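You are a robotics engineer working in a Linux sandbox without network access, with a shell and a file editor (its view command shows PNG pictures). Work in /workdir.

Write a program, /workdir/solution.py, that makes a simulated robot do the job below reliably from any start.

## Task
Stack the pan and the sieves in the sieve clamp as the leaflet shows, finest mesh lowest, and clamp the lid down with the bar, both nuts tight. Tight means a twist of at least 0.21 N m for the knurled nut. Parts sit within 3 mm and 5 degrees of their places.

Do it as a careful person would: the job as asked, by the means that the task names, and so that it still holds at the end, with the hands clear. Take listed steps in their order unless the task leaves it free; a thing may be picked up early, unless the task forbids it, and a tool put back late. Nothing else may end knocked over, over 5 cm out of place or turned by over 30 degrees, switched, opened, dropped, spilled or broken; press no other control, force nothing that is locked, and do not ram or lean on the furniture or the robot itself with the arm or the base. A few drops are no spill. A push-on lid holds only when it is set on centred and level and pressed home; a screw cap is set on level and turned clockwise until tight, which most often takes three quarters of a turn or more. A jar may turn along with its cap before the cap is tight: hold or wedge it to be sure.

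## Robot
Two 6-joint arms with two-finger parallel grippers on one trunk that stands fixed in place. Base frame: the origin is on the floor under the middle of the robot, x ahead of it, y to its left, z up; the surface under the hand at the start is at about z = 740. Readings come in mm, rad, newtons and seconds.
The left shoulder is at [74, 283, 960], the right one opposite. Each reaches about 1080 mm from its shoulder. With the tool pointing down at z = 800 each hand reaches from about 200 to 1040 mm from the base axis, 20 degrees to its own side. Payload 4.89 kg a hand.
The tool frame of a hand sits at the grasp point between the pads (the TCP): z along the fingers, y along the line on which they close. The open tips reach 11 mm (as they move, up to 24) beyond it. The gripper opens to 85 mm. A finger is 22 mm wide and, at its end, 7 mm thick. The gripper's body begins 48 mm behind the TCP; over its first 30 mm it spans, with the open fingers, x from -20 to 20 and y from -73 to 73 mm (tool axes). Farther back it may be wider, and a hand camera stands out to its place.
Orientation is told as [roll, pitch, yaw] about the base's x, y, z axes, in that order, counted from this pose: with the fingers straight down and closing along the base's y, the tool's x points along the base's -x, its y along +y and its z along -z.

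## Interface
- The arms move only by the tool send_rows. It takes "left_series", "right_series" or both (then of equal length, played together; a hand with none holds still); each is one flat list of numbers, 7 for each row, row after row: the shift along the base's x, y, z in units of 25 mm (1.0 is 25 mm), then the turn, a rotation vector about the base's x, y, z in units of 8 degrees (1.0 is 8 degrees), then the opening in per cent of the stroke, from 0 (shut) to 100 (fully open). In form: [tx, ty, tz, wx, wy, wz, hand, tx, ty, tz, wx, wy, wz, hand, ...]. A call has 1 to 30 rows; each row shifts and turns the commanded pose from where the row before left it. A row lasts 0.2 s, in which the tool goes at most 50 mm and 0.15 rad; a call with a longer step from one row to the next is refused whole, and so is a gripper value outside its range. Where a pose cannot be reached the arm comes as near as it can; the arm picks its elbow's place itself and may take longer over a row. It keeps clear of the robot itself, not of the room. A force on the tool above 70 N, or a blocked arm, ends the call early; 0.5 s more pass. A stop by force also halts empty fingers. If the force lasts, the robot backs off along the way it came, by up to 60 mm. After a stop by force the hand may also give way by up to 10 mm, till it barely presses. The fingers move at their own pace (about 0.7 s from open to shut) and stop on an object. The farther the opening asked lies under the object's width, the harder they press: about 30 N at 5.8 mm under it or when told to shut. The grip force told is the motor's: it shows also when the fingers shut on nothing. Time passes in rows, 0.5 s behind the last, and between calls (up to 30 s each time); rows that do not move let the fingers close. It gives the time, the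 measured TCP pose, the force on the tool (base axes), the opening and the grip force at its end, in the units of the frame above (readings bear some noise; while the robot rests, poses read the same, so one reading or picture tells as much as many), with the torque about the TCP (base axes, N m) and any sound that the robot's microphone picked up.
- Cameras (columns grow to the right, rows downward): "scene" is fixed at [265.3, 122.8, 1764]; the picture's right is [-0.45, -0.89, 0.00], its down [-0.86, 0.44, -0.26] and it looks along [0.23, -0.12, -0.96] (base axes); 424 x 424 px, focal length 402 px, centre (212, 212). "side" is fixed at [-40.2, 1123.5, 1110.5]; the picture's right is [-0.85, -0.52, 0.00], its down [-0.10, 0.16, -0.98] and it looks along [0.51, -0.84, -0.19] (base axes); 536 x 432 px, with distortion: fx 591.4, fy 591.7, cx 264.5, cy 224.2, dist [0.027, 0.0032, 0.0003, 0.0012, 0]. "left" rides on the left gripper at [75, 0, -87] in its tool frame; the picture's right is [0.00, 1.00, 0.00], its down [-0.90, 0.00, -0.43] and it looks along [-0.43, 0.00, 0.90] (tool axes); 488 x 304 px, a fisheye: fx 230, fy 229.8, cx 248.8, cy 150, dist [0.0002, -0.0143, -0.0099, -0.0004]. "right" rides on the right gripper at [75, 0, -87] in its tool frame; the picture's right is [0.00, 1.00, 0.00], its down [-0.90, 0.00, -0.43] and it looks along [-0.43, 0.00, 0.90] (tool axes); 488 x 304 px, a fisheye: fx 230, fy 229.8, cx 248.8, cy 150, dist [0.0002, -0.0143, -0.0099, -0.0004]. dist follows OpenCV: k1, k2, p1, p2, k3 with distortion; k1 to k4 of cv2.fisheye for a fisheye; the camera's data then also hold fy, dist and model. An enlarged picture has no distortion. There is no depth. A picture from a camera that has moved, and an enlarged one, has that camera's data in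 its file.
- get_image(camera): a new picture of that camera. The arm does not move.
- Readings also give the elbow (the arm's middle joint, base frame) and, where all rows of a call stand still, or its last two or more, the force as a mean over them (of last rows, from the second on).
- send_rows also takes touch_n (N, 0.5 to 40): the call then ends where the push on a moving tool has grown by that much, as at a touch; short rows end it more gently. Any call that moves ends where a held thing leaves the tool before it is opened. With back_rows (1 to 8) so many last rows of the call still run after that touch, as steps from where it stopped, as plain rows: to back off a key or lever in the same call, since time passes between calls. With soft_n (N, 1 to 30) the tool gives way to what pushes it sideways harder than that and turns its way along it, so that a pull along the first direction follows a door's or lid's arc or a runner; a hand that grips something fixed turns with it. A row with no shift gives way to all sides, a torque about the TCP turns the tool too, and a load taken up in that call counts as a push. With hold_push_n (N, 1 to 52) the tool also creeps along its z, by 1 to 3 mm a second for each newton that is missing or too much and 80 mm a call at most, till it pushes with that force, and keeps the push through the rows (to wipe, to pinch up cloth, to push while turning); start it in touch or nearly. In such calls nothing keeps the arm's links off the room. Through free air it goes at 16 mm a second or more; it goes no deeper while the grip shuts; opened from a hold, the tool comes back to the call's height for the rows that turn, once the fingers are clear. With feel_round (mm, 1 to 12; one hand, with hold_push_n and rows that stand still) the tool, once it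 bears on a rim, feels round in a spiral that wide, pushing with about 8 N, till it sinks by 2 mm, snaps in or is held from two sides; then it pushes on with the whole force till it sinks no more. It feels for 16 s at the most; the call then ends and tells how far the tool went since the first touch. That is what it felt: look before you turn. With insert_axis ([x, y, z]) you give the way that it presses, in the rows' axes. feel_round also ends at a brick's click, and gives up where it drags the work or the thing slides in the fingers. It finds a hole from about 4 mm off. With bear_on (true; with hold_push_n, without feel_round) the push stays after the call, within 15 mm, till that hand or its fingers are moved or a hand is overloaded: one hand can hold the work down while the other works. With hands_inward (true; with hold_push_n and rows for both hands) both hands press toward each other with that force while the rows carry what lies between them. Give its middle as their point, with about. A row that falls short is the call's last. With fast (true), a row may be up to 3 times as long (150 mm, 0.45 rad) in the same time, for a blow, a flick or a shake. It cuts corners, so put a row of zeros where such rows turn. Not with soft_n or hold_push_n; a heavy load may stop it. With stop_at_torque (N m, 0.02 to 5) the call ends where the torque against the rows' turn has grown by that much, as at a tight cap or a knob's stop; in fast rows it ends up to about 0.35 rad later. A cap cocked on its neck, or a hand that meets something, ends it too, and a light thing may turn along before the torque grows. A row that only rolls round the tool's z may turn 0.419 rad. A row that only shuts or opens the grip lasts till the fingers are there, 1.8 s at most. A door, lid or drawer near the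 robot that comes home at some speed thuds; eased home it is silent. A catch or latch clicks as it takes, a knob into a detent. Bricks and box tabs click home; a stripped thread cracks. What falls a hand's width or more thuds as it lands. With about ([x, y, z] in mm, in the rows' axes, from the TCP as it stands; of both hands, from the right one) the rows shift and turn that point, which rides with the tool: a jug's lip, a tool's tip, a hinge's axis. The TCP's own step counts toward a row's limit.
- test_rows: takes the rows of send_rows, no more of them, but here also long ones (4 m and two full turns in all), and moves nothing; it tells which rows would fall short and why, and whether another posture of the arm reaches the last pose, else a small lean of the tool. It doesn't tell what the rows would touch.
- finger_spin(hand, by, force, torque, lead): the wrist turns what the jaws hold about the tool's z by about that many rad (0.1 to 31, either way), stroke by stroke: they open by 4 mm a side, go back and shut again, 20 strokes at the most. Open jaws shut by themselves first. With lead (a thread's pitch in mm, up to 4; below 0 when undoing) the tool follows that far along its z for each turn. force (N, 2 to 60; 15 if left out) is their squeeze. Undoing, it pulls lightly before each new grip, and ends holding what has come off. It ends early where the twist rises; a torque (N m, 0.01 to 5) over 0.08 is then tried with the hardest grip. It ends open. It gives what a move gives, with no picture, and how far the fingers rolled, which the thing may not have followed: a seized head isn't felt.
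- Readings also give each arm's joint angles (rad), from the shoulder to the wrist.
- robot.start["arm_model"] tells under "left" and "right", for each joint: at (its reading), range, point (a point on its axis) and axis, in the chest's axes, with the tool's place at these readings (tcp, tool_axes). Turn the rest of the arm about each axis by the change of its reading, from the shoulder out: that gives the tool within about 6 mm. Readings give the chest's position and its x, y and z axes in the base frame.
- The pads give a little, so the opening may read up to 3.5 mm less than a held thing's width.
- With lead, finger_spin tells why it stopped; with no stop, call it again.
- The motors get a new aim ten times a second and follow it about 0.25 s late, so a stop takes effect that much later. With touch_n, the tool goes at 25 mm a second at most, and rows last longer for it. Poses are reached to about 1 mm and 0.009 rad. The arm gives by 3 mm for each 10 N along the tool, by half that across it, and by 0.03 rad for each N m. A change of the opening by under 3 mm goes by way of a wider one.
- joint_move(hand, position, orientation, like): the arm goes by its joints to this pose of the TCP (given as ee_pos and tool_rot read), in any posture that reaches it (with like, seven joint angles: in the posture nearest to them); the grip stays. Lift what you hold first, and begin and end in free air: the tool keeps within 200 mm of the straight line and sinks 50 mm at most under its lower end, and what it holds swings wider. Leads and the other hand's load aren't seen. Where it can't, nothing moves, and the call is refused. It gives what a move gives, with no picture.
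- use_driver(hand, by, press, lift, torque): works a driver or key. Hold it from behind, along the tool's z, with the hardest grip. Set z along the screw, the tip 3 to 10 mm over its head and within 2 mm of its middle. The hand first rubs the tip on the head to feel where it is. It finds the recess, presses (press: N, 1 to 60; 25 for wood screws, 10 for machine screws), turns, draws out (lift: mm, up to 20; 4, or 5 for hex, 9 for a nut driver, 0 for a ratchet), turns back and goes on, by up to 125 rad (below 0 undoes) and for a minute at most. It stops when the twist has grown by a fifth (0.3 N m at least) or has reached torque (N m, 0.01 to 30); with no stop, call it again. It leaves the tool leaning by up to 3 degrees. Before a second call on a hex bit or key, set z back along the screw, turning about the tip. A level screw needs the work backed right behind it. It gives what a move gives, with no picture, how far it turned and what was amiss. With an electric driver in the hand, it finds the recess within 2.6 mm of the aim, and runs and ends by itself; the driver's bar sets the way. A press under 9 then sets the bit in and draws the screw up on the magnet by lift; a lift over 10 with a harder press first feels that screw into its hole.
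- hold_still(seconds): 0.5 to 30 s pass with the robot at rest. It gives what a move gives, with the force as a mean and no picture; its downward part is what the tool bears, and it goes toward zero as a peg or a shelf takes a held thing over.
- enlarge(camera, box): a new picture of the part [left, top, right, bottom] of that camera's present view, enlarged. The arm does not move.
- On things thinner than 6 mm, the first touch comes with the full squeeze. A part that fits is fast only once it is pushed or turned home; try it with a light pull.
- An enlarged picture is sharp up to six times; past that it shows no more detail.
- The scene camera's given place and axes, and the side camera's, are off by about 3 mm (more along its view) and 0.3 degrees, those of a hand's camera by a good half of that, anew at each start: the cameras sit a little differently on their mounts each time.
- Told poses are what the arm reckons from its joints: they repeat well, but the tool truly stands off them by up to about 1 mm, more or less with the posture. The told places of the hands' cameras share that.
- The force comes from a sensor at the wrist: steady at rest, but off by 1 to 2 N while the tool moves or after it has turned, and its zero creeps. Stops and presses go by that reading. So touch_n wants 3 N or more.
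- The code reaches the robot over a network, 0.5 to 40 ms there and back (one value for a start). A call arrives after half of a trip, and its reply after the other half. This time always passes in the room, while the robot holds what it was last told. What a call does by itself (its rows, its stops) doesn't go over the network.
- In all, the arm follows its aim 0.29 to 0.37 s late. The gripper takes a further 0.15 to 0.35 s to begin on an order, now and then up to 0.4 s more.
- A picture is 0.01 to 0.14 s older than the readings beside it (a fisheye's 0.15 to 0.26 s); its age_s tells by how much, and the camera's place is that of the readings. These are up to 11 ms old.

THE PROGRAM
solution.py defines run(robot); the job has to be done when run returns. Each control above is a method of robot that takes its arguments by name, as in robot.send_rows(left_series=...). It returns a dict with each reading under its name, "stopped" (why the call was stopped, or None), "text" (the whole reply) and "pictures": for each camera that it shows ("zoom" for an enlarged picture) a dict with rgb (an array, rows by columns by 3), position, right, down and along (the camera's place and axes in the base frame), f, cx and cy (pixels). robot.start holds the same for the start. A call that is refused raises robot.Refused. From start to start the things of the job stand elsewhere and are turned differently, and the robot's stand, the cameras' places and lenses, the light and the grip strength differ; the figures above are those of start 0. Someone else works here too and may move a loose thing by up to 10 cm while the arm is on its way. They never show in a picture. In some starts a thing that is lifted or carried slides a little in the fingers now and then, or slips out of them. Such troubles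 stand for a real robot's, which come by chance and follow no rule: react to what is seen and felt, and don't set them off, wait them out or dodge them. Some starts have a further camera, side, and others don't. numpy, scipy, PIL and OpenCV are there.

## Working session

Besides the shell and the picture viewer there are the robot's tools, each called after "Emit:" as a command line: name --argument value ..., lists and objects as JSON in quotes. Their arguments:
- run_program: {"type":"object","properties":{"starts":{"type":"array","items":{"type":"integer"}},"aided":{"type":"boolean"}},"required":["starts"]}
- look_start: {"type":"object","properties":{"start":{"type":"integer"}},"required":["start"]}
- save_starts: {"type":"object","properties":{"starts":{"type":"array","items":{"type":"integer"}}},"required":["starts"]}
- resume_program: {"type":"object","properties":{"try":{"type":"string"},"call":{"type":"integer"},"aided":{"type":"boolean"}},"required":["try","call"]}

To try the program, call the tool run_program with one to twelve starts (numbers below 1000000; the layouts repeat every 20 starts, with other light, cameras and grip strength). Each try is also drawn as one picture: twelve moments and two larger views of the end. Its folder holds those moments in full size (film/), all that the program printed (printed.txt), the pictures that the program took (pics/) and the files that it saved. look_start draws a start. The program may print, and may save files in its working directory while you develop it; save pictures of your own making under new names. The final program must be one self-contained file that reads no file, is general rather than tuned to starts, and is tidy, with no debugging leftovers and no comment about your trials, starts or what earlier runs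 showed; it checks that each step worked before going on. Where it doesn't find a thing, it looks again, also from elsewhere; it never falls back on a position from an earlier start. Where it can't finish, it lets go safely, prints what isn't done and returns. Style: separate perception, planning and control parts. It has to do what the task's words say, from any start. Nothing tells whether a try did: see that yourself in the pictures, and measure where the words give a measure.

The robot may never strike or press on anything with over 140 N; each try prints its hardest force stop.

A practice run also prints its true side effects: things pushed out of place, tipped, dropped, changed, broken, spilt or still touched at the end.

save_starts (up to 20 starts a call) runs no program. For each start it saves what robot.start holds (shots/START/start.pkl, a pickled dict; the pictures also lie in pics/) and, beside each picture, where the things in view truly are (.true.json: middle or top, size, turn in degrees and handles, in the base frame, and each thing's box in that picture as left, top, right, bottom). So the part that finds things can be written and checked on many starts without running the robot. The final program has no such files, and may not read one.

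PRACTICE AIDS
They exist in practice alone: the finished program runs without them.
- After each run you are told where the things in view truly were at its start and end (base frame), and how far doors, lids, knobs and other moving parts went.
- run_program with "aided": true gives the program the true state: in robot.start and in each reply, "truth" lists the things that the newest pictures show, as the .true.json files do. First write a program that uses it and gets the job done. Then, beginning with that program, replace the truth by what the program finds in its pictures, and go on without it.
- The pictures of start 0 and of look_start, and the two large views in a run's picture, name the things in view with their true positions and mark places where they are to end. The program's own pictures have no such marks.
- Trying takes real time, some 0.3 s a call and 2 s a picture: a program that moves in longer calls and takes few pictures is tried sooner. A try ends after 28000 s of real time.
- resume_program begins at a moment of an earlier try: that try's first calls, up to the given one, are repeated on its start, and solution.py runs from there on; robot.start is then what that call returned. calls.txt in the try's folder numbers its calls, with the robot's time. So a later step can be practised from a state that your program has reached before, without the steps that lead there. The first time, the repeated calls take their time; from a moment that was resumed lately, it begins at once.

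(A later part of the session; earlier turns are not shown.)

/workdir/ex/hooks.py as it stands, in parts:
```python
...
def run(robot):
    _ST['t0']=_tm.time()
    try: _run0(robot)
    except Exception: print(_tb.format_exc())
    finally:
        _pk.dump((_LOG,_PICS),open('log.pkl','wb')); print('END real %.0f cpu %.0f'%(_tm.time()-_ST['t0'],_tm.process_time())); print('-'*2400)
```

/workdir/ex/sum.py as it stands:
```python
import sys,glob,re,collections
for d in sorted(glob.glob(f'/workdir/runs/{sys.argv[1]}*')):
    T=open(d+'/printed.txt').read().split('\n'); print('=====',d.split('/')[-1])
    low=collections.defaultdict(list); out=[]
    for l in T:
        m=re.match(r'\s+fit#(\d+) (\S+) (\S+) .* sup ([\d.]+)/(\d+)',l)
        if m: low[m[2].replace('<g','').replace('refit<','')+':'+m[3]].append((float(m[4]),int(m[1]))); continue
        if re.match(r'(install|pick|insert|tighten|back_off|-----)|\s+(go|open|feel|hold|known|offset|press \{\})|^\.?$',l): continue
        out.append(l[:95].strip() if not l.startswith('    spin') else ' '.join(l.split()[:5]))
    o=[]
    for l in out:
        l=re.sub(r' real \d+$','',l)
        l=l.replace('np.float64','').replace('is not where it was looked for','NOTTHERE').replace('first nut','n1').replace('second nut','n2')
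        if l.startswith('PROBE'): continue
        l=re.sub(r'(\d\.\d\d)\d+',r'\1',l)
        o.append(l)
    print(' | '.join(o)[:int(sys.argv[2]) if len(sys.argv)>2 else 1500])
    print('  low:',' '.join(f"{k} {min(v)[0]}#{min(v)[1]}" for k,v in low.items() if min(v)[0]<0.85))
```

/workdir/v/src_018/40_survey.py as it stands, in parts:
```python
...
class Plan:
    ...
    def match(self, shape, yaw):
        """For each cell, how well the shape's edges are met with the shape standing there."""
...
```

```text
-------------------------------------------------------------------------------------------------------------------------------------------------------------------------------------------------------------------------------------------------------------------------------------------------------------------------------------------------------------------------------------------------------------------------------------------------------------------------------------------------------------------------------------------------------------------------------------------------------------------------------------------------------------------------------------------------------------------------------------------------------------------------------------------------------------------------------------------------------------------------------------------------------------------------------------------------------------------------------------------------------------------------------------------------------------------------------------------------------------------------------------------------------------------------------------------------------------------------------------------------------------------------------------------------------------------------------------------------------------------------------------------------------------------------------------------------------------------------------------------------------------------------------------------------------------------------------------------------------------------------------------------------------------------------------------------------------------------------------------------------------------------------------------------------------------------------------------------------------------------------------------------------------------------------------------------------------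-----------------------------------------------------------------------------------------------------------------------------------------------------------------------------------------------------------------------------------------------------------------------------------------------------------------------------------------------------------------------------------------------------------------------------------------------------------------------------------------------------------------------------------------

start 138: the program ran to its end; ended at 951 s after 315 calls; force stops 0; side effects: none; picture: runs/018_start138/film.png
truly, at the start (base frame, mm): sieve clamp middle [721.0, -39.0, 843.0], turned 45.0 degrees; sieve pan middle [748.0, -379.0, 758.0], turned -57.0 degrees; purple sieve middle [785.0, 181.0, 758.0], turned -95.0 degrees; blue sieve middle [603.0, 171.0, 758.0], turned 130.0 degrees; green sieve middle [782.0, -251.0, 758.0], turned -15.0 degrees; yellow sieve middle [532.0, -17.0, 754.0], turned -60.0 degrees; orange sieve middle [803.0, 276.0, 758.0], turned -90.0 degrees; red sieve middle [408.0, 107.0, 754.0], turned 135.0 degrees; sieve lid middle [695.0, 276.0, 761.0], turned -90.0 degrees; clamp bar middle [551.0, -234.0, 758.0], turned 91.0 degrees; knurled nut middle [653.0, -350.0, 752.0], turned 76.0 degrees; knurled nut middle [956.0, -331.0, 748.0], turned 16.0 degrees; sieve clamp tray middle [673.0, -333.0, 746.0], turned -91.0 degrees; sieve tray middle [695.0, 220.0, 745.0], turned -90.0 degrees; sieve stack leaflet middle [975.0, -55.0, 873.0], turned -90.0 degrees
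truly, at the end (base frame, mm): sieve clamp middle [721.0, -39.0, 843.0], turned 45.0 degrees; sieve pan middle [721.0, -40.0, 772.0], turned 43.0 degrees; purple sieve middle [722.0, -40.0, 794.0], turned -136.0 degrees; blue sieve middle [721.0, -40.0, 816.0], turned 45.0 degrees; green sieve middle [721.0, -40.0, 838.0], turned 43.0 degrees; yellow sieve middle [721.0, -39.0, 860.0], turned -137.0 degrees; orange sieve middle [721.0, -39.0, 882.0], turned -136.0 degrees; red sieve middle [722.0, -40.0, 904.0], turned 44.0 degrees; sieve lid middle [722.0, -39.0, 929.0], turned -135.0 degrees; clamp bar middle [721.0, -39.0, 927.0], turned -135.0 degrees; knurled nut middle [765.0, 4.0, 941.0], turned 150.0 degrees; knurled nut middle [677.0, -83.0, 941.0], turned -111.0 degrees
 yaw 90 tilt 0.2 F[1.2, 1.7, 1.2] w 42.5 t 950.7   err [ 0.5  0.8 -0.7]
Done.
END real 1846 cpu 77
-----------------------------------------------------------------------------------------------------------------------------------------------------------------------------------------------------------------------------------------------------------------------------------------------------------------------------------------------------------------------------------------------------------------------------------------------------------------------------------------------------------------------------------------------------------------------------------------------------------------------------------------------------------------------------------------------------------------------------------------------------------------------------------------------------------------------------------------------------------------------------------------------------------------------------------------------------------------------------------------------------------------------------------------------------------------------------------------------------------------------------------------------------------------------------------------------------------------------------------------------------------------------------------------------------------------------------------------------------------------------------------------------------------------------------------------------------------------------------------------------------------------------------------------------------------------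-------------------------------------------------------------------------------------------------------------------------------------------------------------------------------------------------------------------------------------------------------------------------------------------------------------------------------------------------------------------------------------------------------------------------------------------------------------------------------------------------------------------------------------------------------------------------------------------------------------------------------------------------------------------------------------------------------------------------------------------------------------------------------------------------------------------------------------------------------------------------------------------------------------------------------

start 139: the program ran to its end; ended at 959 s after 331 calls; force stops 0; side effects: none; picture: runs/018_start139/film.png
truly, at the start (base frame, mm): sieve clamp middle [669.0, -33.0, 843.0], turned -127.0 degrees; sieve pan middle [695.0, -274.0, 758.0], turned -90.0 degrees; purple sieve middle [818.0, 28.0, 754.0], turned -179.0 degrees; blue sieve middle [567.0, 284.0, 758.0], turned 119.0 degrees; green sieve middle [803.0, -274.0, 758.0], turned -90.0 degrees; yellow sieve middle [649.0, 154.0, 758.0], turned -107.0 degrees; orange sieve middle [775.0, 154.0, 758.0], turned 31.0 degrees; red sieve middle [498.0, 19.0, 754.0], turned 28.0 degrees; sieve lid middle [681.0, 287.0, 761.0], turned -98.0 degrees; clamp bar middle [566.0, -296.0, 759.0], turned 12.0 degrees; knurled nut middle [458.0, -223.0, 748.0], turned 92.0 degrees; knurled nut middle [625.0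, -172.0, 748.0], turned -73.0 degrees; sieve tray middle [673.0, 232.0, 745.0], turned -98.0 degrees; sieve clamp tray middle [695.0, -330.0, 746.0], turned -90.0 degrees; sieve stack leaflet middle [976.0, -79.0, 873.0], turned -91.0 degrees
truly, at the end (base frame, mm): sieve clamp middle [669.0, -33.0, 843.0], turned -127.0 degrees; sieve pan middle [668.0, -32.0, 772.0], turned -128.0 degrees; purple sieve middle [669.0, -33.0, 794.0], turned -128.0 degrees; blue sieve middle [669.0, -33.0, 816.0], turned 55.0 degrees; green sieve middle [668.0, -33.0, 838.0], turned -125.0 degrees; yellow sieve middle [669.0, -34.0, 860.0], turned -128.0 degrees; orange sieve middle [668.0, -34.0, 882.0], turned 53.0 degrees; red sieve middle [668.0, -33.0, 904.0], turned 52.0 degrees; sieve lid middle [668.0, -33.0, 929.0], turned -135.0 degrees; clamp bar middle [669.0, -33.0, 927.0], turned 54.0 degrees; knurled nut middle [706.0, 17.0, 941.0], turned 144.0 degrees; knurled nut middle [632.0, -82.0, 941.0], turned 114.0 degrees
aw -90 tilt 0.6 F[0.1, 0.0, -0.1] w 42.0 t 959.4   err [ 0.2 -1.5  0.6]
Done.
END real 1975 cpu 96
-----------------------------------------------------------------------------------------------------------------------------------------------------------------------------------------------------------------------------------------------------------------------------------------------------------------------------------------------------------------------------------------------------------------------------------------------------------------------------------------------------------------------------------------------------------------------------------------------------------------------------------------------------------------------------------------------------------------------------------------------------------------------------------------------------------------------------------------------------------------------------------------------------------------------------------------------------------------------------------------------------------------------------------------------------------------------------------------------------------------------------------------------------------------------------------------------------------------------------------------------------------------------------------------------------------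-------------------------------------------------------------------------------------------------------------------------------------------------------------------------------------------------------------------------------------------------------------------------------------------------------------------------------------------------------------------------------------------------------------------------------------------------------------------------------------------------------------------------------------------------------------------------------------------------------------------------------------------------------------------------------------------------------------------------------------------------------------------------------------------------------------------------------------------------------------------------------------------------------------------------------------------------------------------------------------------------------------------------------------------------------------------------------------------------------------------------------------------------------------------------------------

start 153: the program ran to its end; ended at 940 s after 330 calls; force stops 0; side effects: none; picture: runs/018_start153/film.png
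truly, at the start (base frame, mm): sieve clamp middle [558.0, -55.0, 843.0], turned 121.0 degrees; sieve pan middle [760.0, -254.0, 758.0], turned 21.0 degrees; purple sieve middle [767.0, 35.0, 754.0], turned -19.0 degrees; blue sieve middle [585.0, 320.0, 758.0], turned -93.0 degrees; green sieve middle [779.0, -415.0, 758.0], turned -20.0 degrees; yellow sieve middle [613.0, 422.0, 756.0], turned 169.0 degrees; orange sieve middle [458.0, 146.0, 754.0], turned 27.0 degrees; red sieve middle [776.0, -92.0, 754.0], turned -50.0 degrees; sieve lid middle [693.0, 315.0, 761.0], turned -93.0 degrees; clamp bar middle [684.0, -335.0, 750.0], turned 178.0 degrees; knurled nut middle [671.0, -437.0, 752.0], turned 80.0 degrees; knurled nut middle [626.0, -388.0, 752.0], turned 95.0 degrees; sieve tray middle [690.0, 259.0, 745.0], turned -93.0 degrees; sieve clamp tray middle [697.0, -333.0, 746.0], turned -90.0 degrees
truly, at the end (base frame, mm): sieve clamp middle [558.0, -55.0, 843.0], turned 122.0 degrees; sieve pan middle [558.0, -55.0, 772.0], turned -57.0 degrees; purple sieve middle [558.0, -56.0, 794.0], turned -57.0 degrees; blue sieve middle [559.0, -56.0, 816.0], turned 120.0 degrees; green sieve middle [558.0, -56.0, 838.0], turned 121.0 degrees; yellow sieve middle [558.0, -56.0, 860.0], turned 122.0 degrees; orange sieve middle [558.0, -55.0, 882.0], turned -60.0 degrees; red sieve middle [558.0, -55.0, 904.0], turned -58.0 degrees; sieve lid middle [557.0, -56.0, 929.0], turned -106.0 degrees; clamp bar middle [558.0, -55.0, 927.0], turned 121.0 degrees; knurled nut middle [591.0, -108.0, 941.0], turned -146.0 degrees; knurled nut middle [525.0, -2.0, 941.0], turned 40.0 degrees
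yaw 90 tilt 0.2 F[-0.4, 3.2, 0.7] w 42.1 t 940.0   err [ 0.2  0.5 -0.8]
Done.
END real 1851 cpu 95
---------------------------------------------------------------------------------------------------------------------------------------------------------------------------------------------------------------------------------------------------------------------------------------------------------------------------------------------------------------------------------------------------------------------------------------------------------------------------------------------------------------------------------------------------------------------------------------------------------------------------------------------------------------------------------------------------------------------------------------------------------------------------------------------------------------------------------------------------------------------------------------------------------------------------------------------------------------------------------------------------------------------------------------------------------------------------------------------------------------------------------------------------------------------------------------------------------------------------------------------------------------------------------------------------------------------------------------------------------------------------------------------------------------------------------------------------------------------------------------------------------------------------------------------------------------------------------------------------------------------------------------------------------------------------------------------------------------------------------------------------------------------------------------------------------------------------------------------------------------------------------------------------------------------------------------------------------------------------------------------------------------------------------------------------------------------------------------------------------------------------------------------------------------------------------------------------------------------------------------------------------------------------------------------------------------------------------------------------------------------------------------------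---------------------------------------------------------------------------------------------------

start 146: the program ran to its end; ended at 660 s after 307 calls; force stops 0; side effects: none; picture: runs/018_start146/film.png
truly, at the start (base frame, mm): sieve clamp middle [690.0, 62.0, 843.0], turned -90.0 degrees; sieve pan middle [695.0, -174.0, 758.0], turned -90.0 degrees; purple sieve middle [823.0, 65.0, 754.0], turned -92.0 degrees; blue sieve middle [587.0, 376.0, 758.0], turned -89.0 degrees; green sieve middle [696.0, -274.0, 758.0], turned 94.0 degrees; yellow sieve middle [696.0, 265.0, 758.0], turned -89.0 degrees; orange sieve middle [803.0, 378.0, 758.0], turned -89.0 degrees; red sieve middle [378.0, 194.0, 754.0], turned 102.0 degrees; sieve lid middle [695.0, 377.0, 761.0], turned -89.0 degrees; clamp bar middle [540.0, 39.0, 746.0], turned -134.0 degrees; knurled nut middle [811.0, -363.0, 750.0], turned -157.0 degrees; knurled nut middle [871.0, -284.0, 751.0], turned 61.0 degrees; sieve clamp tray middle [695.0, -230.0, 746.0], turned -90.0 degrees; sieve tray middle [696.0, 321.0, 745.0], turned -89.0 degrees
truly, at the end (base frame, mm): 
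 is not in the clamp; the first nut is not tight; the second nut is not tight
END real 960 cpu 212
---------------------------------------------------------------------------------------------------------------------------------------------------------------------------------------------------------------------------------------------------------------------------------------------------------------------------------------------------------------------------------------------------------------------------------------------------------------------------------------------------------------------------------------------------------------------------------------------------------------------------------------------------------------------------------------------------------------------------------------------------------------------------------------------------------------------------------------------------------------------------------------------------------------------------------------------------------------------------------------------------------------------------------------------------------------------------------------------------------------------------------------------------------------------------------------------------------------------------------------------------------------------------------------------------------------------------------------------------------------------------------------------------------------------------------------------------------------------------------------------------------------------------------------------------------------------------------------------------------------------------------------------------------------------------------------------------------------------------------------------------------------------------------------------------------------------------------------------------------------------------------------------------------------------------------------------------------------------------------------------------------------------------------------------------------------------------------------------------------------------------------------------------------------------------------------------------------------------------------------------------------------------------------------------------------------------------------------------------------------------------------------------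---------------------------------------------------------------------------------------------------

start 152: the program ran to its end; ended at 976 s after 330 calls; force stops 0; side effects: none; picture: runs/018_start152/film.png
truly, at the start (base frame, mm): sieve clamp middle [692.0, -166.0, 843.0], turned -177.0 degrees; sieve pan middle [423.0, -268.0, 754.0], turned -124.0 degrees; purple sieve middle [751.0, 109.0, 758.0], turned -92.0 degrees; blue sieve middle [331.0, 37.0, 754.0], turned 11.0 degrees; green sieve middle [642.0, -335.0, 758.0], turned -42.0 degrees; yellow sieve middle [657.0, 82.0, 758.0], turned -97.0 degrees; orange sieve middle [754.0, 221.0, 758.0], turned -92.0 degrees; red sieve middle [539.0, 230.0, 758.0], turned -77.0 degrees; sieve lid middle [646.0, 224.0, 761.0], turned -92.0 degrees; clamp bar middle [506.0, -80.0, 746.0], turned 94.0 degrees; knurled nut middle [536.0, -303.0, 752.0], turned 119.0 degrees; knurled nut middle [561.0, -436.0, 752.0], turned 115.0 degrees; sieve clamp tray middle [645.0, -380.0, 746.0], turned -90.0 degrees; sieve tray middle [645.0, 168.0, 745.0], turned -92.0 degrees; sieve stack leaflet middle [925.0, -105.0, 873.0], turned -90.0 degrees
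truly, at the end (base frame, mm): sieve clamp middle [692.0, -166.0, 843.0], turned -177.0 degrees; sieve pan middle [693.0, -165.0, 772.0], turned -178.0 degrees; purple sieve middle [693.0, -165.0, 794.0], turned -178.0 degrees; blue sieve middle [693.0, -164.0, 816.0], turned 1.0 degrees; green sieve middle [693.0, -164.0, 838.0], turned 4.0 degrees; yellow sieve middle [693.0, -164.0, 860.0], turned -178.0 degrees; orange sieve middle [692.0, -165.0, 882.0], turned 2.0 degrees; red sieve middle [692.0, -165.0, 904.0], turned -178.0 degrees; sieve lid middle [692.0, -166.0, 929.0], turned -134.0 degrees; clamp bar middle [692.0, -166.0, 927.0], turned 3.0 degrees; knurled nut middle [754.0, -163.0, 941.0], turned 95.0 degrees; knurled nut middle [630.0, -169.0, 941.0], turned 92.0 degrees; sieve clamp tray middle [645.0, -380.0, 746.0], turned -90.0 degrees
yaw 90 tilt 0.2 F[6.1, -3.3, 1.8] w 42.4 t 976.0   err [ 0.3  0.5 -0.8]
Done.
END real 1915 cpu 93
----------------------------------------------------------------------------------------------------------------------------------------------------------------------------------------------------------------------------------------------------------------------------------------------------------------------------------------------------------------------------------------------------------------------------------------------------------------------------------------------------------------------------------------------------------------------------------------------------------------------------------------------------------------------------------------------------------------------------------------------------------------------------------------------------------------------------------------------------------------------------------------------------------------------------------------------------------------------------------------------------------------------------------------------------------------------------------------------------------------------------------------------------------------------------------------------------------------------------------------------------------------------------------------------------------------------------------------------------------------------------------------------------------------------------------------------------------------------------------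--------------------------------------------------------------------------------------------------------------------------------------------------------------------------------------------------------------------------------------------------------------------------------------------------------------------------------------------------------------------------------------------------------------------------------------------------------------------------------------------------------------------------------------------------------------------------------------------------------------------------------------------------------------------------------------------------------------------------------------------------------------------------------------------------------------------------------------------------------------------------------------------------------------------------------------------------------------------------------------------------------------

start 140: the program ran to its end; ended at 1140 s after 389 calls; force stops 0; side effects: none; picture: runs/018_start140/film.png
truly, at the start (base frame, mm): sieve clamp middle [544.0, 64.0, 843.0], turned 77.0 degrees; sieve pan middle [645.0, -146.0, 758.0], turned 95.0 degrees; purple sieve middle [763.0, 249.0, 758.0], turned -92.0 degrees; blue sieve middle [531.0, 230.0, 758.0], turned -149.0 degrees; green sieve middle [769.0, -184.0, 758.0], turned -9.0 degrees; yellow sieve middle [655.0, 253.0, 758.0], turned -92.0 degrees; orange sieve middle [536.0, 387.0, 758.0], turned -6.0 degrees; red sieve middle [703.0, 79.0, 754.0], turned 107.0 degrees; sieve lid middle [661.0, 381.0, 761.0], turned 111.0 degrees; clamp bar middle [455.0, -200.0, 753.0], turned -171.0 degrees; knurled nut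 middle [622.0, -241.0, 752.0], turned -103.0 degrees; knurled nut middle [624.0, -302.0, 752.0], turned -47.0 degrees; sieve clamp tray middle [663.0, -211.0, 746.0], turned -84.0 degrees; sieve tray middle [658.0, 309.0, 745.0], turned -92.0 degrees
truly, at the end (base frame, mm): sieve clamp middle [544.0, 63.0, 843.0], turned 77.0 degrees; sieve pan middle [544.0, 63.0, 772.0], turned 78.0 degrees; purple sieve middle [544.0, 63.0, 794.0], turned -104.0 degrees; blue sieve middle [545.0, 64.0, 816.0], turned 77.0 degrees; green sieve middle [544.0, 63.0, 838.0], turned -103.0 degrees; yellow sieve middle [544.0, 63.0, 860.0], turned -105.0 degrees; orange sieve middle [544.0, 63.0, 882.0], turned 75.0 degrees; red sieve middle [544.0, 63.0, 904.0], turned 78.0 degrees; sieve lid middle [544.0, 63.0, 929.0], turned 98.0 degrees; clamp bar middle [544.0, 63.0, 927.0], turned 77.0 degrees; knurled nut middle [558.0, 124.0, 941.0], turned -38.0 degrees; knurled nut middle [530.0, 3.0, 941.0], turned 19.0 degrees; sieve clamp tray middle [663.0, -211.0, 746.0], turned -84.0 degrees
aw -90 tilt 0.2 F[2.9, 1.3, 2.5] w 42.5 t 1139.9   err [-0.4 -0.7  0.4]
Done.
END real 2384 cpu 95
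------------------------------------------------------------------------------------------------------------------------------------------------------------------------------------------------------------------------------------------------------------------------------------------------------------------------------------------------------------------------------------------------------------------------------------------------------------------------------------------------------------------------------------------------------------------------------------------------------------------------------------------------------------------------------------------------------------------------------------------------------------------------------------------------------------------------------------------------------------------------------------------------------------------------------------------------------------------------------------------------------------------------------------------------------------------------------------------------------------------------------------------------------------------------------------------------------------------------------------------------------------------------------------------------------------------------------------------------------------------------------------------------------------------------------------------------------------------------------------------------------------------------------------------------------------------------------------------------------------------------------------------------------------------------------------------------------------------------------------------------------------------------------------------------------------------------------------------------------------------------------------------------------------------------------------------------------------------------------------------------------------------------------------------------------------------------------------------------------------------------------------------------------------------------------------------------------------------------------------------------------------------------------------------------------------------------------------------------------------------------------------------------------------------------------------------------------------------------------------------------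

start 143: the program ran to its end; ended at 951 s after 313 calls; force stops 0; side effects: none; picture: runs/018_start143/film.png
truly, at the start (base frame, mm): sieve clamp middle [704.0, 49.0, 843.0], turned -164.0 degrees; sieve pan middle [697.0, -255.0, 758.0], turned 73.0 degrees; purple sieve middle [438.0, 180.0, 754.0], turned -126.0 degrees; blue sieve middle [587.0, 326.0, 758.0], turned -90.0 degrees; green sieve middle [447.0, -217.0, 754.0], turned -69.0 degrees; yellow sieve middle [655.0, 217.0, 758.0], turned 144.0 degrees; orange sieve middle [803.0, 326.0, 758.0], turned -90.0 degrees; red sieve middle [514.0, 24.0, 754.0], turned 21.0 degrees; sieve lid middle [695.0, 326.0, 761.0], turned -90.0 degrees; clamp bar middle [561.0, -380.0, 755.0], turned -1.0 degrees; knurled nut middle [544.0, -146.0, 750.0], turned -147.0 degrees; knurled nut middle [653.0, -120.0, 748.0], turned 27.0 degrees; sieve clamp tray middle [695.0, -280.0, 746.0], turned -90.0 degrees; sieve tray middle [695.0, 270.0, 745.0], turned -90.0 degrees
truly, at the end (base frame, mm): sieve clamp middle [704.0, 49.0, 843.0], turned -164.0 degrees; sieve pan middle [704.0, 49.0, 772.0], turned 14.0 degrees; purple sieve middle [704.0, 49.0, 794.0], turned -165.0 degrees; blue sieve middle [704.0, 49.0, 816.0], turned -165.0 degrees; green sieve middle [704.0, 48.0, 838.0], turned 15.0 degrees; yellow sieve middle [704.0, 48.0, 860.0], turned -163.0 degrees; orange sieve middle [703.0, 48.0, 882.0], turned -166.0 degrees; red sieve middle [704.0, 48.0, 904.0], turned 15.0 degrees; sieve lid middle [704.0, 49.0, 929.0], turned -119.0 degrees; clamp bar middle [703.0, 49.0, 927.0], turned 15.0 degrees; knurled nut middle [644.0, 32.0, 941.0], turned 66.0 degrees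; knurled nut middle [763.0, 65.0, 941.0], turned 17.0 degrees
aw 90 tilt 0.0 F[-0.6, -0.3, 0.9] w 42.0 t 951.0   err [ 0.  -0.2  0.9]
Done.
END real 1939 cpu 81
------------------------------------------------------------------------------------------------------------------------------------------------------------------------------------------------------------------------------------------------------------------------------------------------------------------------------------------------------------------------------------------------------------------------------------------------------------------------------------------------------------------------------------------------------------------------------------------------------------------------------------------------------------------------------------------------------------------------------------------------------------------------------------------------------------------------------------------------------------------------------------------------------------------------------------------------------------------------------------------------------------------------------------------------------------------------------------------------------------------------------------------------------------------------------------------------------------------------------------------------------------------------------------------------------------------------------------------------------------------------------------------------------------------------------------------------------------------------------------------------------------------------------------------------------------------------------------------------------------------------------------------------------------------------------------------------------------------------------------------------------------------------------------------------------------------------------------------------------------------------------------------------------------------------------------------------------------------------------------------------------------------------------------------------------------------------------------------------------------------------------------------------------------------------------------------------------------------------------------------------------------------------------------------------------------------------------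------------------------------------------------------------------------------------------------------------------------------------------------------------------

start 144: the program ran to its end; ended at 930 s after 330 calls; force stops 0; side effects: none; picture: runs/018_start144/film.png
truly, at the start (base frame, mm): sieve clamp middle [598.0, 104.0, 843.0], turned 170.0 degrees; sieve pan middle [604.0, -198.0, 758.0], turned -152.0 degrees; purple sieve middle [760.0, 86.0, 754.0], turned -1.0 degrees; blue sieve middle [530.0, 300.0, 758.0], turned 15.0 degrees; green sieve middle [738.0, -149.0, 758.0], turned -85.0 degrees; yellow sieve middle [645.0, 264.0, 758.0], turned -90.0 degrees; orange sieve middle [753.0, 376.0, 758.0], turned -90.0 degrees; red sieve middle [408.0, 66.0, 754.0], turned -83.0 degrees; sieve lid middle [645.0, 376.0, 761.0], turned -90.0 degrees; clamp bar middle [817.0, -275.0, 755.0], turned -42.0 degrees; knurled nut middle [561.0, -286.0, 752.0], turned -74.0 degrees; knurled nut middle [635.0, -30.0, 748.0], turned 142.0 degrees; sieve clamp tray middle [635.0, -214.0, 746.0], turned -85.0 degrees; sieve tray middle [645.0, 320.0, 745.0], turned -90.0 degrees
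truly, at the end (base frame, mm): sieve clamp middle [598.0, 104.0, 843.0], turned 170.0 degrees; sieve pan middle [598.0, 105.0, 772.0], turned 170.0 degrees; purple sieve middle [598.0, 104.0, 794.0], turned -9.0 degrees; blue sieve middle [598.0, 104.0, 816.0], turned -9.0 degrees; green sieve middle [598.0, 104.0, 838.0], turned -8.0 degrees; yellow sieve middle [598.0, 104.0, 860.0], turned 169.0 degrees; orange sieve middle [597.0, 104.0, 882.0], turned 169.0 degrees; red sieve middle [597.0, 104.0, 904.0], turned -9.0 degrees; sieve lid middle [598.0, 104.0, 929.0], turned -100.0 degrees; clamp bar middle [597.0, 105.0, 927.0], turned -10.0 degrees; knurled nut middle [659.0, 94.0, 941.0], turned 4.0 degrees; knurled nut middle [536.0, 115.0, 941.0], turned 104.0 degrees; sieve clamp tray middle [635.0, -214.0, 746.0], turned -85.0 degrees
 yaw 90 tilt 0.3 F[-1.1, -1.0, -0.8] w 42.3 t 930.5   err [1.  0.1 0.5]
Done.
END real 1836 cpu 96
------------------------------------------------------------------------------------------------------------------------------------------------------------------------------------------------------------------------------------------------------------------------------------------------------------------------------------------------------------------------------------------------------------------------------------------------------------------------------------------------------------------------------------------------------------------------------------------------------------------------------------------------------------------------------------------------------------------------------------------------------------------------------------------------------------------------------------------------------------------------------------------------------------------------------------------------------------------------------------------------------------------------------------------------------------------------------------------------------------------------------------------------------------------------------------------------------------------------------------------------------------------------------------------------------------------------------------------------------------------------------------------------------------------------------------------------------------------------------------------------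------------------------------------------------------------------------------------------------------------------------------------------------------------------------------------------------------------------------------------------------------------------------------------------------------------------------------------------------------------------------------------------------------------------------------------------------------------------------------------------------------------------------------------------------------------------------------------------------------------------------------------------------------------------------------------------------------------------------------------------------------------------------------------------------------------------------------------------------------------------------------------------------------------------------------------------------------------------------------------------------

start 121: the program ran to its end; ended at 1069 s after 354 calls; force stops 0; side effects: none; picture: runs/018_start121/film.png
truly, at the start (base frame, mm): sieve clamp middle [536.0, -152.0, 843.0], turned -31.0 degrees; sieve pan middle [741.0, -110.0, 754.0], turned -18.0 degrees; purple sieve middle [862.0, -61.0, 754.0], turned 168.0 degrees; blue sieve middle [545.0, 264.0, 756.0], turned 66.0 degrees; green sieve middle [749.0, -328.0, 758.0], turned -117.0 degrees; yellow sieve middle [669.0, 135.0, 758.0], turned 179.0 degrees; orange sieve middle [819.0, 147.0, 758.0], turned 32.0 degrees; red sieve middle [517.0, 103.0, 754.0], turned -159.0 degrees; sieve lid middle [624.0, -4.0, 757.0], turned -177.0 degrees; clamp bar middle [838.0, -521.0, 753.0], turned 10.0 degrees; knurled nut middle [841.0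, -365.0, 752.0], turned 177.0 degrees; knurled nut middle [921.0, -453.0, 751.0], turned 58.0 degrees; sieve clamp tray middle [745.0, -380.0, 746.0], turned -90.0 degrees; sieve tray middle [745.0, 170.0, 745.0], turned -90.0 degrees
truly, at the end (base frame, mm): sieve clamp middle [536.0, -152.0, 843.0], turned -31.0 degrees; sieve pan middle [536.0, -152.0, 772.0], turned -30.0 degrees; purple sieve middle [536.0, -152.0, 794.0], turned 149.0 degrees; blue sieve middle [537.0, -152.0, 816.0], turned 149.0 degrees; green sieve middle [537.0, -152.0, 838.0], turned -31.0 degrees; yellow sieve middle [536.0, -151.0, 860.0], turned 150.0 degrees; orange sieve middle [537.0, -152.0, 882.0], turned -32.0 degrees; red sieve middle [537.0, -151.0, 904.0], turned 149.0 degrees; sieve lid middle [536.0, -152.0, 929.0], turned 152.0 degrees; clamp bar middle [535.0, -152.0, 927.0], turned -30.0 degrees; knurled nut middle [589.0, -183.0, 941.0], turned -133.0 degrees; knurled nut middle [482.0, -120.0, 941.0], turned 44.0 degrees
 90 tilt 0.1 F[-6.2, -3.8, 2.0] w 42.2 t 1069.4   err [ 0.4  0.6 -0.3]
Done.
END real 2192 cpu 101
--------------------------------------------------------------------------------------------------------------------------------------------------------------------------------------------------------------------------------------------------------------------------------------------------------------------------------------------------------------------------------------------------------------------------------------------------------------------------------------------------------------------------------------------------------------------------------------------------------------------------------------------------------------------------------------------------------------------------------------------------------------------------------------------------------------------------------------------------------------------------------------------------------------------------------------------------------------------------------------------------------------------------------------------------------------------------------------------------------------------------------------------------------------------------------------------------------------------------------------------------------------------------------------------------------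----------------------------------------------------------------------------------------------------------------------------------------------------------------------------------------------------------------------------------------------------------------------------------------------------------------------------------------------------------------------------------------------------------------------------------------------------------------------------------------------------------------------------------------------------------------------------------------------------------------------------------------------------------------------------------------------------------------------------------------------------------------------------------------------------------------------------------------------------------------------------------------------------------------------------------------------------------------------------------------------------------------------------------------------------------------------------------------------------------------------------------------------------------------------------------------
```

```bash
cd /workdir && sed -i "s/print('-'\*2400)/print(' '*2400+'.')/" ex/hooks.py && sed -i "s/if l.startswith('PROBE'): continue/if l.startswith(('PROBE','TRUE','gap','spin ((35')): continue/" ex/sum.py && python3 ex/sum.py 018 900; grep -h PROBE runs/018*/printed.txt | python3 -c "
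import sys,re,ast
for l in sys.stdin:
    m=re.match(r'PROBE (\w+) nut (\S+) (\S+) (\[.*?\]) (.*) -> (.*)',l)
    a,b=ast.literal_eval(m[5]),ast.literal_eval(m[6]); tq=ast.literal_eval(m[4])
    print(m[1],m[2],m[3],[round(t-tq[0],2) for t in tq[1:]],[round((y[1]-x[1]+180)%360-180) for x,y in zip(a,b)] if len(a)==len(b) else (a,b))
"
```

```text
===== 018_start121
survey | pan: the pan NOTTHERE | survey | yellow sieve: the yellow sieve NOTTHERE | survey | spin (35.18,) (35.18, False) r | n2: the fingers met something on the way to the n2 | set_aside right | spin (35.18,) (35.18, False) r | spin (25, 0.32) (3.89, True) | spin (25, 0.32) (2.63, True) | spin (25, 0.32) (11.55, True) | Done. | END real 2192 cpu 101
  low: hover:SIEVE 0.17#38 check_clamp:CLAMP+ 0.77#59 sight_seat:SIEVE 0.84#62 inspect:LID 0.81#64 sight_seat:ROD_TIP 0.84#78
===== 018_start134
survey | pan: the pan NOTTHERE | survey | pan: the pan NOTTHERE | survey | green sieve: the green sieve NOTTHERE | survey | spin (35.18,) (35.18, False) r | spin (35.18,) (35.18, False) r | spin (25, 0.32) (3.73, True) | spin (25, 0.32) (2.40, True) | spin (25, 0.32) (0.0, True) | Done. | END real 1958 cpu 108
  low: inspect:SIEVE 0.43#12 hover:SIEVE 0.1#32 check_clamp:CLAMP+ 0.66#93 check_clamp<insert:ROD_TIP 0.47#86 sight_seat:CLAMP 0.83#9 sight_seat:SIEVE 0.82#40
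===== 018_start136
survey | pan: the pan NOTTHERE | survey | spin (35.18,) (35.18, False) r | spin (35.18,) (35.18, False) r | spin (25, 0.32) (3.75, True) | spin (25, 0.32) (2.28, True) | spin (25, 0.32) (3.08, True) | Done. | END real 1971 cpu 78
  low: check_clamp:CLAMP+ 0.83#80 sight_seat:SIEVE 0.84#19 inspect:LID 0.82#61
===== 018_start137
survey | pan: the pan NOTTHERE | survey | pan: the pan NOTTHERE | survey | spin (35.18,) (35.18, False) r | spin (35.18,) (35.18, False) r | spin (25, 0.32) (3.45, True) | spin (25, 0.32) (2.63, True) | spin (25, 0.32) (0.34, True) | Done. | END real 2079 cpu 96
  low: hover:SIEVE 0.2#4 check_clamp:CLAMP+ 0.68#91 sight_seat:CLAMP 0.72#12 sight_seat:SIEVE 0.81#46 inspect:LID 0.82#64 measure_hold:LID 0.77#66
===== 018_start138
survey | pan: the pan NOTTHERE | survey | spin (35.18,) (35.18, False) r | spin (35.18,) (35.18, False) r | spin (25, 0.32) (3.59, True) | spin (25, 0.32) (2.28, True) | spin (25, 0.32) (0.0, True) | Done. | END real 1846 cpu 77
  low: check_clamp:CLAMP+ 0.64#80 sight_seat:CLAMP 0.8#9 sight_seat:SIEVE 0.81#19
===== 018_start139
survey | pan: the pan NOTTHERE | survey | purple sieve: the purple sieve NOTTHERE | survey | spin (35.18,) (35.18, False) l | spin (35.18,) (35.18, False) l | spin (25, 0.32) (4.25, True) | spin (25, 0.32) (4.52, True) | spin (25, 0.32) (0.01, True) | Done. | END real 1975 cpu 96
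  low: hover:SIEVE 0.37#14 check_clamp:CLAMP+ 0.8#27
===== 018_start140
survey | pan: the pan NOTTHERE | survey | n1: the n1 left the fingers | survey | spin (35.18,) (35.18, False) l | press {'feel_round': 2.5} l [525.4   8.6 972.1] yaw -48 tilt 0.4 F[-1.8, -2.4, 8.1] w 28.9 | press {'feel_round': 2.5} l [525.7   7.6 971.9] yaw -48 tilt 0.5 F[1.5, -3.4, 7.6] w 28.9 t | press {'feel_round': 2.5} l [526.5   5.6 972.1] yaw -48 tilt 0.5 F[1.1, 1.1, 5.9] w 28.9 t | n2: the n2 does not go down on its seat | press {'feel_round': 2.5} l [528.3   6.4 971.9] yaw -47 tilt 0.3 F[3.2, 0.1, 7.6] w 28.9 t | press {'feel_round': 2.5} l [525.8   8.3 971.8] yaw -48 tilt 0.5 F[-0.3, -2.5, 8.3] w 28.9 | press {'feel_round': 2.5} l [527.2   6.6 971.9] yaw -48 tilt 0.6 F[2.2, 1.7, 5.9] w 28.9 t | n2: the n2 does not go down on its seat | press {'feel_round': 2.5} l [530.    3.  966.7] yaw -47 tilt 0.7 F[0.2, 0.6, 0.0] w 28.9 t | spin (35.18,) (35.18, False) l | spin (25, 0.32) (
  low: check_clamp:CLAMP+ 0.71#64 check_clamp<insert:ROD_TIP 0.62#109 sight_seat:CLAMP 0.78#9 sight_seat:SIEVE 0.83#19 measure_hold:LID 0.82#63 sight_seat:ROD_TIP 0.81#95
===== 018_start143
survey | pan: the pan NOTTHERE | survey | spin (35.18,) (35.18, False) r | spin (35.18,) (35.18, False) r | spin (25, 0.32) (3.66, True) | spin (25, 0.32) (2.44, True) | spin (25, 0.32) (0.33, True) | Done. | END real 1939 cpu 81
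  low: check_clamp:CLAMP+ 0.75#80 check_clamp<insert:ROD_TIP 0.0#81
===== 018_start144
survey | pan: the pan NOTTHERE | survey | pan: the pan NOTTHERE | survey | spin (35.18,) (35.18, False) r | spin (35.18,) (35.18, False) r | spin (25, 0.32) (3.47, True) | spin (25, 0.32) (1.43, True) | spin (25, 0.32) (0.0, True) | Done. | END real 1836 cpu 96
  low: hover:SIEVE 0.53#4 check_clamp:CLAMP+ 0.81#51 check_clamp<insert:ROD_TIP 0.79#84 inspect:LID 0.84#64
===== 018_start146
survey | pan: the pan NOTTHERE | survey | n1: the n1 left the fingers | survey | n1: the fingers met something on the way to the n1 | n1: the fingers met something on the way to the n1 | n1: the fingers met something on the way to the n1 | drag n1 | n1: the fingers met something on the way to the n1 | n1: the fingers met something on the way to the n1 | n1: the fingers met something on the way to the n1 | drag n1 | n1: the fingers met something on the way to the n1 | gave up on the n1 | Not done: the n1 is not in the clamp; the n2 is not in the clamp; the n1 | END real 960 cpu 212
  low: sight_seat:CLAMP 0.82#9 sight_seat:SIEVE 0.84#35 sight_seat:ROD_TIP 0.83#75 inspect:NUT 0.81#91 hover:NUT 0.8#81
===== 018_start152
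survey | pan: the pan NOTTHERE | survey | pan: the pan NOTTHERE | survey | spin (35.18,) (35.18, False) r | spin (35.18,) (35.18, False) r | spin (25, 0.32) (3.7, True) | spin (25, 0.32) (2.54, True) | spin (25, 0.32) (0.27, True) | Done. | END real 1915 cpu 93
  low: inspect:SIEVE 0.56#12 check_clamp:CLAMP+ 0.78#74 check_clamp<insert:ROD_TIP 0.25#83 sight_seat:CLAMP 0.76#9 sight_seat:SIEVE 0.79#61 inspect:LID 0.81#63 inspect:BAR 0.8#71 sight_seat:ROD_TIP 0.79#77
===== 018_start153
survey | pan: the pan NOTTHERE | survey | yellow sieve: the yellow sieve NOTTHERE | survey | spin (35.18,) (35.18, False) r | spin (35.18,) (35.18, False) r | spin (25, 0.32) (3.94, True) | spin (25, 0.32) (1.88, True) | spin (25, 0.32) (0.01, True) | Done. | END real 1851 cpu 95
  low: hover:SIEVE 0.23#38 check_clamp:CLAMP+ 0.79#6 sight_seat:CLAMP 0.77#9 sight_seat:SIEVE 0.83#35 measure_hold:LID 0.82#66
first -1 21.7 [0.0, 0.18, 0.14, 0.05, 0.09, 0.03, 0.29] [0, -1, 0]
second -1 22.0 [0.01, 0.17, 0.14, 0.11, 0.09, -0.01, 0.32] [0, 0, 0]
first 1 21.5 [-0.02, -0.13, -0.08, -0.09, -0.03, -0.18, -0.27] [0, 4, 0]
first -1 41.5 [0.05, 0.41, 0.44, 0.41, 0.38, 0.07, 0.19] [0, 0, -2]
second -1 42.1 [0.19, 0.49, 0.49, 0.42, 0.36, 0.27, 0.16] [0, 0, 0]
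first 1 42.2 [0.1, -0.09, -0.18, -0.35, -0.42, -0.43, -0.38] [0, 0, 12]
first -1 23.0 [-0.01, 0.05, 0.05, 0.23, 0.31, 0.33, 0.39] [0, -11, 0]
second -1 22.8 [0.02, 0.42, 0.36, 0.31, 0.3, 0.23, 0.17] [0, 0, -1]
first 1 22.6 [0.01, -0.19, -0.16, -0.15, -0.07, -0.07, -0.26] [0, 4, 1]
first -1 23.4 [-0.04, 0.16, 0.28, 0.29, 0.35, 0.35, 0.41] [0, -15, 0]
second -1 23.7 [0.07, 0.25, 0.26, 0.23, 0.19, 0.13, 0.02] [0, 0, 0]
first 1 24.1 [0.01, -0.17, -0.16, -0.11, -0.11, 0.06, -0.31] [0, 2, 0]
first -1 30.7 [0.01, 0.25, 0.26, 0.22, 0.18, 0.1, 0.17] [0, -1, 0]
second -1 31.0 [-0.07, 0.01, 0.06, 0.19, 0.4, 0.37, 0.3] [0, 0, 0]
first 1 30.8 [0.08, -0.15, -0.1, -0.08, -0.05, -0.34, -0.33] [0, 5, 0]
first -1 27.9 [0.0, 0.2, 0.2, 0.2, 0.15, 0.09, 0.17] [0, -1, 0]
second -1 27.3 [0.0, 0.18, 0.11, 0.09, 0.04, 0.04, 0.33] [0, 0, 0]
first 1 26.5 [0.0, -0.12, -0.11, -0.07, -0.16, -0.32, -0.33] [0, 6, 0]
first -1 26.4 [-0.03, 0.22, 0.18, 0.18, 0.15, -0.02, 0.11] [0, -2, 0]
second -1 26.1 [0.08, 0.24, 0.22, 0.17, 0.07, 0.25, 0.2] [0, 0, -1]
first 1 26.3 [-0.05, -0.16, -0.16, -0.09, -0.05, -0.21, -0.18] [0, 7, 0]
first -1 31.2 [-0.11, 0.06, -0.02, 0.04, 0.23, 0.37, 0.41] [0, 0, -7]
second -1 31.8 [-0.03, 0.33, 0.33, 0.27, 0.23, 0.15, 0.05] [0, 0, 0]
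first 1 31.3 [0.05, -0.2, -0.16, -0.13, -0.09, -0.08, -0.29] [0, 0, 2]
first -1 36.8 [-0.01, 0.18, 0.26, 0.27, 0.31, 0.32, 0.36] [0, -15, 0]
second -1 37.0 [-0.01, 0.09, 0.08, 0.22, 0.49, 0.41, 0.42] [0, 0, 0]
first 1 37.2 [0.02, -0.19, -0.26, -0.22, -0.21, -0.21, -0.2] [0, 18, 0]
first -1 24.5 [-0.06, 0.03, 0.04, 0.18, 0.28, 0.38, 0.41] [0, -11, 0]
second -1 24.5 [-0.03, 0.25, 0.22, 0.2, 0.13, 0.06, 0.36] [0, 0, 0]
first 1 24.9 [-0.02, -0.16, -0.15, -0.15, -0.08, -0.16, -0.31] [0, 3, 0]
first -1 32.3 [0.04, 0.31, 0.29, 0.31, 0.37, 0.36, 0.41] [0, -17, 0]
second -1 32.5 [-0.04, 0.01, -0.01, 0.16, 0.34, 0.32, 0.34] [0, 0, 0]
first 1 33.3 [-0.03, -0.22, -0.19, -0.19, -0.11, -0.03, -0.26] [0, 1, 0]
```

```bash
cd /workdir; sed -n 1,32p runs/018_start134/printed.txt | cut -c1-220
```

```text
    open 85.0 l [ 491.5  269.4 1096.7] yaw 0 tilt 0.0 F[0.0, 0.0, 0.0] w 85.1 t 0.0  
  fit#0 calibrate<__init__ OPEN_FINGERS p[ 490.1  270.1 1098.1] d[-1.4  0.7  1.4] tilt 0.1 yaw 0.0 sup 1.00/230 0.7s
    open 85.0 r [ 565.8 -251.   991. ] yaw 0 tilt 0.0 F[0.0, 0.0, 0.0] w 85.1 t 0.0  
  fit#1 calibrate<__init__ OPEN_FINGERS p[ 566.1 -249.5  991.3] d[0.3 1.5 0.3] tilt 0.1 yaw -0.0 sup 1.00/230 0.6s
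install pan real 4
survey real 4
    go 3 l [249.7 499.6 900.1] yaw -90 tilt 0.3 F[0.7, -2.2, -1.5] w 85.1 t 5.7   err [-0.3 -0.4  0.1]
    go 3 r [ 249.7 -286.5  900.6] yaw 90 tilt 0.1 F[6.4, -1.8, -1.1] w 85.1 t 11.0   err [-0.3 -0.5  0.6]
  fit#2 find_leaflet<survey LEAFLET p[881.6  34.9 742.6] d[ 8.6 86.9  0.6] tilt 60.0 yaw 1.6 sup 0.98/338 1.5s
  known {'clamp': [580.0, -98.0], 'pan': [771.0, -132.0], 'purple ': [585.0, 55.0], 'blue si': [571.0, 304.0], 'green s': [740.0, 5.0], 'yellow ': [680.0, 162.0], 'orange ': [787.0, 298.0], 'red sie': [568.0, 192.0], 'li
pick pan real 98
    go 3 l [745.5 -66.9 869.6] yaw -69 tilt 0.5 F[-0.7, -1.4, -0.4] w 85.1 t 36.4   err [-0.8 -0.2 -0.4]
    open 85.0 l [745.5 -66.9 869.6] yaw -69 tilt 0.5 F[-0.7, -1.4, -0.4] w 85.1 t 36.4  
  fit#3 refit<inspect SIEVE p[ 772.1 -134.4  766.6] d[ 1.1 -2.2 -3.4] tilt 0.3 yaw 0.0 sup 0.98/204 1.3s
    open 85 l [745.5 -66.9 869.6] yaw -69 tilt 0.5 F[-0.7, -1.4, -0.4] w 85.1 t 36.4  
    go 3 l [ 772.1 -133.9  806.4] yaw 28 tilt 0.1 F[-1.4, 0.1, 0.3] w 85.1 t 43.1   err [ 0.   0.5 -0.7]
  fit#4 refit<hover SIEVE p[ 772.  -133.8  767. ] d[-0.1  0.6  0.4] tilt 0.1 yaw 78.0 sup 0.99/197 0.5s
    go 1 l [ 772.  -134.1  797.4] yaw 29 tilt 0.1 F[-1.2, -0.6, 0.3] w 85.1 t 45.1   err [ 0.  -0.3 -0.1]
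    feel l [ 772.  -133.9  762.4] yaw 29 tilt 0.1 F[0.1, 0.3, 0.2] w 85.1 t 47.9  
    open 0 l [ 772.  -134.   762.7] yaw 29 tilt 0.1 F[0.3, 0.5, 0.3] w 75.8 t 49.9  
    go 1 l [ 772.  -134.   806.8] yaw 29 tilt 0.1 F[0.2, 1.2, -0.7] w 75.8 t 52.2   err [ 0.   0.  -0.9]
  fit#5 measure_hold<g SIEVE p[ 0.3 -0.1  4. ] d[ 0.3 -0.1 -0.5] tilt 0.7 yaw 50.0 sup 0.96/168 0.2s
  hold [ 0.3 -0.1  4. ] tilt 0.0 yaw 50.0
insert left real 134
    go 3 l [ 581.6 -100.   984.3] yaw -13 tilt 0.3 F[-0.3, -1.1, -0.6] w 75.8 t 57.0   err [0.5 0.2 0.3]
  fit#6 refit<check_clamp CLAMP+ p[580.1 -98.1 758. ] d[-1.2  2.3  0. ] tilt 0.0 yaw 36.9 sup 0.95/319 1.0s
  fit#7 check_clamp<insert ROD_TIP p[ 530.7 -135.3  946. ] d[0.1 0.1 0. ] tilt 0.0 yaw 36.9 sup 0.91/87 0.4s
    go 2 l [579.5 -98.  821.1] yaw -13 tilt 0.4 F[0.8, 0.2, -0.6] w 75.5 t 60.4   err [-0.4 -0.2  0.1]
  fit#8 measure_hold<g SIEVE p[ 0.4 -0.1  4. ] d[0. 0. 0.] tilt 0.5 yaw 50.0 sup 0.95/166 0.3s
  hold [ 0.4 -0.1  4. ] tilt 0.0 yaw 53.0
  fit#9 sight_seat<g CLAMP p[579.9 -98.3 758. ] d[-0.3 -0.3  0. ] tilt 0.0 yaw 36.9 sup 0.83/130 0.4s
  offset [-0.3 -0.3  0. ]
```

```bash
cd /workdir && n=$(grep -n "install first nut" runs/018_start146/printed.txt | head -1 | cut -d: -f1); sed -n "$n,+42p" runs/018_start146/printed.txt | cut -c1-200
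```

```text
install first nut real 606
pick first nut real 606
    go 3 l [250.3 499.9 900.2] yaw -90 tilt 0.2 F[0.4, -0.4, -0.3] w 40.8 t 403.1   err [ 0.3 -0.1  0.2]
    go 3 r [ 803.3 -286.1  858.5] yaw 0 tilt 0.2 F[-0.4, 1.5, -0.4] w 85.2 t 408.1   err [ 0.2 -0.7 -0.5]
    open 85.0 r [ 803.3 -286.1  858.5] yaw 0 tilt 0.2 F[-0.4, 1.5, -0.4] w 85.2 t 408.1  
  fit#77 refit<inspect NUT p[ 873.9 -284.3  758.3] d[ 0.8  1.1 -0.7] tilt 17.2 yaw 0.4 sup 0.97/127 0.2s
    open 40 r [ 803.3 -286.1  858.6] yaw 0 tilt 0.2 F[-0.6, 1.9, -0.4] w 40.4 t 410.2  
    go 3 r [ 880.6 -285.3  819.4] yaw 0 tilt 7.1 F[-0.1, 1.7, -0.5] w 40.4 t 413.0   err [ 0.3 -0.2  0. ]
  fit#78 refit<hover NUT p[ 874.1 -283.8  757.4] d[ 0.2  0.5 -0.9] tilt 15.6 yaw 0.3 sup 1.00/126 0.4s
    go 1 r [ 877.8 -283.7  808.9] yaw 0 tilt 5.8 F[-0.5, 1.5, -0.7] w 40.4 t 414.9   err [-0.1  0.5  0.3]
    feel r [ 874.7 -284.4  773.7] yaw 0 tilt 5.8 F[0.2, 0.2, 0.2] w 40.4 t 417.4  
    open 0 r [ 874.7 -284.3  773.8] yaw 0 tilt 5.8 F[0.3, 0.6, 0.5] w 30.0 t 418.6  
first nut: the first nut left the fingers
back_off real 625
    go 1 r [ 874.1 -284.3  842.7] yaw 0 tilt 5.8 F[0.0, -0.2, 0.0] w 0.0 t 422.6   err [-0.2 -0.1 -0.5]
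install first nut real 626
survey real 626
    go 3 r [ 249.9 -285.8  900.8] yaw 90 tilt 0.1 F[1.4, -3.0, 1.3] w 0.0 t 428.1   err [-0.1  0.2  0.8]
  fit#79 find_leaflet<survey LEAFLET p[874.   46.1 742.1] d[ 5.  -1.9  0.1] tilt 60.0 yaw 0.1 sup 0.85/338 0.5s
  known {'clamp': [689.0, 62.0], 'first n': [893.0, -238.0], 'second ': [695.0, -229.0], 'first t': [696.0, 319.0]} missing []
pick first nut real 648
    go 3 r [ 823.4 -242.2  858.9] yaw 3 tilt 0.3 F[0.2, 0.2, 0.0] w 0.0 t 443.0   err [ 0.5 -0.2 -0.1]
    open 85.0 r [ 823.4 -242.2  858.9] yaw 3 tilt 0.3 F[0.1, -0.2, 0.1] w 85.2 t 444.8  
  fit#80 refit<inspect NUT p[ 891.1 -242.1  753.4] d[-1.7 -4.1 -5.6] tilt 31.6 yaw 1.9 sup 0.92/118 0.2s
    open 40 r [ 823.4 -242.2  858.9] yaw 3 tilt 0.3 F[-0.1, -0.3, 0.2] w 40.0 t 447.0  
    go 3 r [ 859.3 -244.4  804.5] yaw 2 tilt 31.5 F[-0.5, -0.1, 0.2] w 40.0 t 450.2   err [-0.3  0.1 -0.1]
  fit#81 refit<hover NUT p[ 891.2 -242.5  750.1] d[ 0.1 -0.4 -3.3] tilt 32.2 yaw 1.9 sup 0.80/125 0.3s
    go 1 r [ 864.8 -244.5  792.6] yaw 2 tilt 32.0 F[-0.7, -0.1, 0.4] w 40.0 t 452.1   err [0.3 0.  0.1]
    feel r [ 880.9 -243.3  765.6] yaw 2 tilt 32.0 F[-0.1, -0.1, -0.1] w 40.0 t 454.7 stopped in row 10 (right hand): the force on the tool changed by as mu 
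first nut: the fingers met something on the way to the first nut
back_off real 672
    go 1 r [ 881.  -243.7  790.3] yaw 2 tilt 32.0 F[0.0, -0.3, -0.3] w 40.0 t 456.6   err [ 0.1 -0.4 -0.3]
install first nut real 673
pick first nut real 673
    go 3 r [ 821.4 -246.3  850.3] yaw 3 tilt 0.2 F[0.2, -0.1, -0.2] w 40.0 t 461.0   err [ 0.1 -0.1  0.2]
    open 85.0 r [ 821.3 -246.3  850.3] yaw 3 tilt 0.2 F[0.3, -0.1, -0.3] w 85.2 t 462.6  
  fit#82 refit<inspect NUT p[ 891.2 -242.5  752.2] d[0.  0.  2.2] tilt 33.7 yaw 2.0 sup 0.90/118 0.2s
    open 40 r [ 821.3 -246.3  850.3] yaw 3 tilt 0.2 F[0.4, -0.1, -0.4] w 40.4 t 464.8  
    go 3 r [ 866.5 -237.7  808.5] yaw 31 tilt 25.1 F[1.2, -1.9, 0.7] w 40.4 t 468.2   err [0.3 0.9 0.4]
  fit#83 refit<hover NUT p[ 893.3 -242.2  749.1] d[ 2.1  0.3 -3.1] tilt 32.5 yaw 1.5 sup 0.85/123 0.3s
    go 1 r [ 873.3 -241.   796.4] yaw 30 tilt 24.2 F[1.3, -1.4, 0.5] w 40.4 t 470.1   err [-0.3 -0.8 -0.1]
    feel r [ 885.  -240.5  770. ] yaw 30 tilt 24.1 F[0.2, 0.5, 0.9] w 40.4 t 472.5 stopped in row 9 (right hand): the force on the tool changed by as muc 
first nut: the fingers met something on the way to the first nut
```

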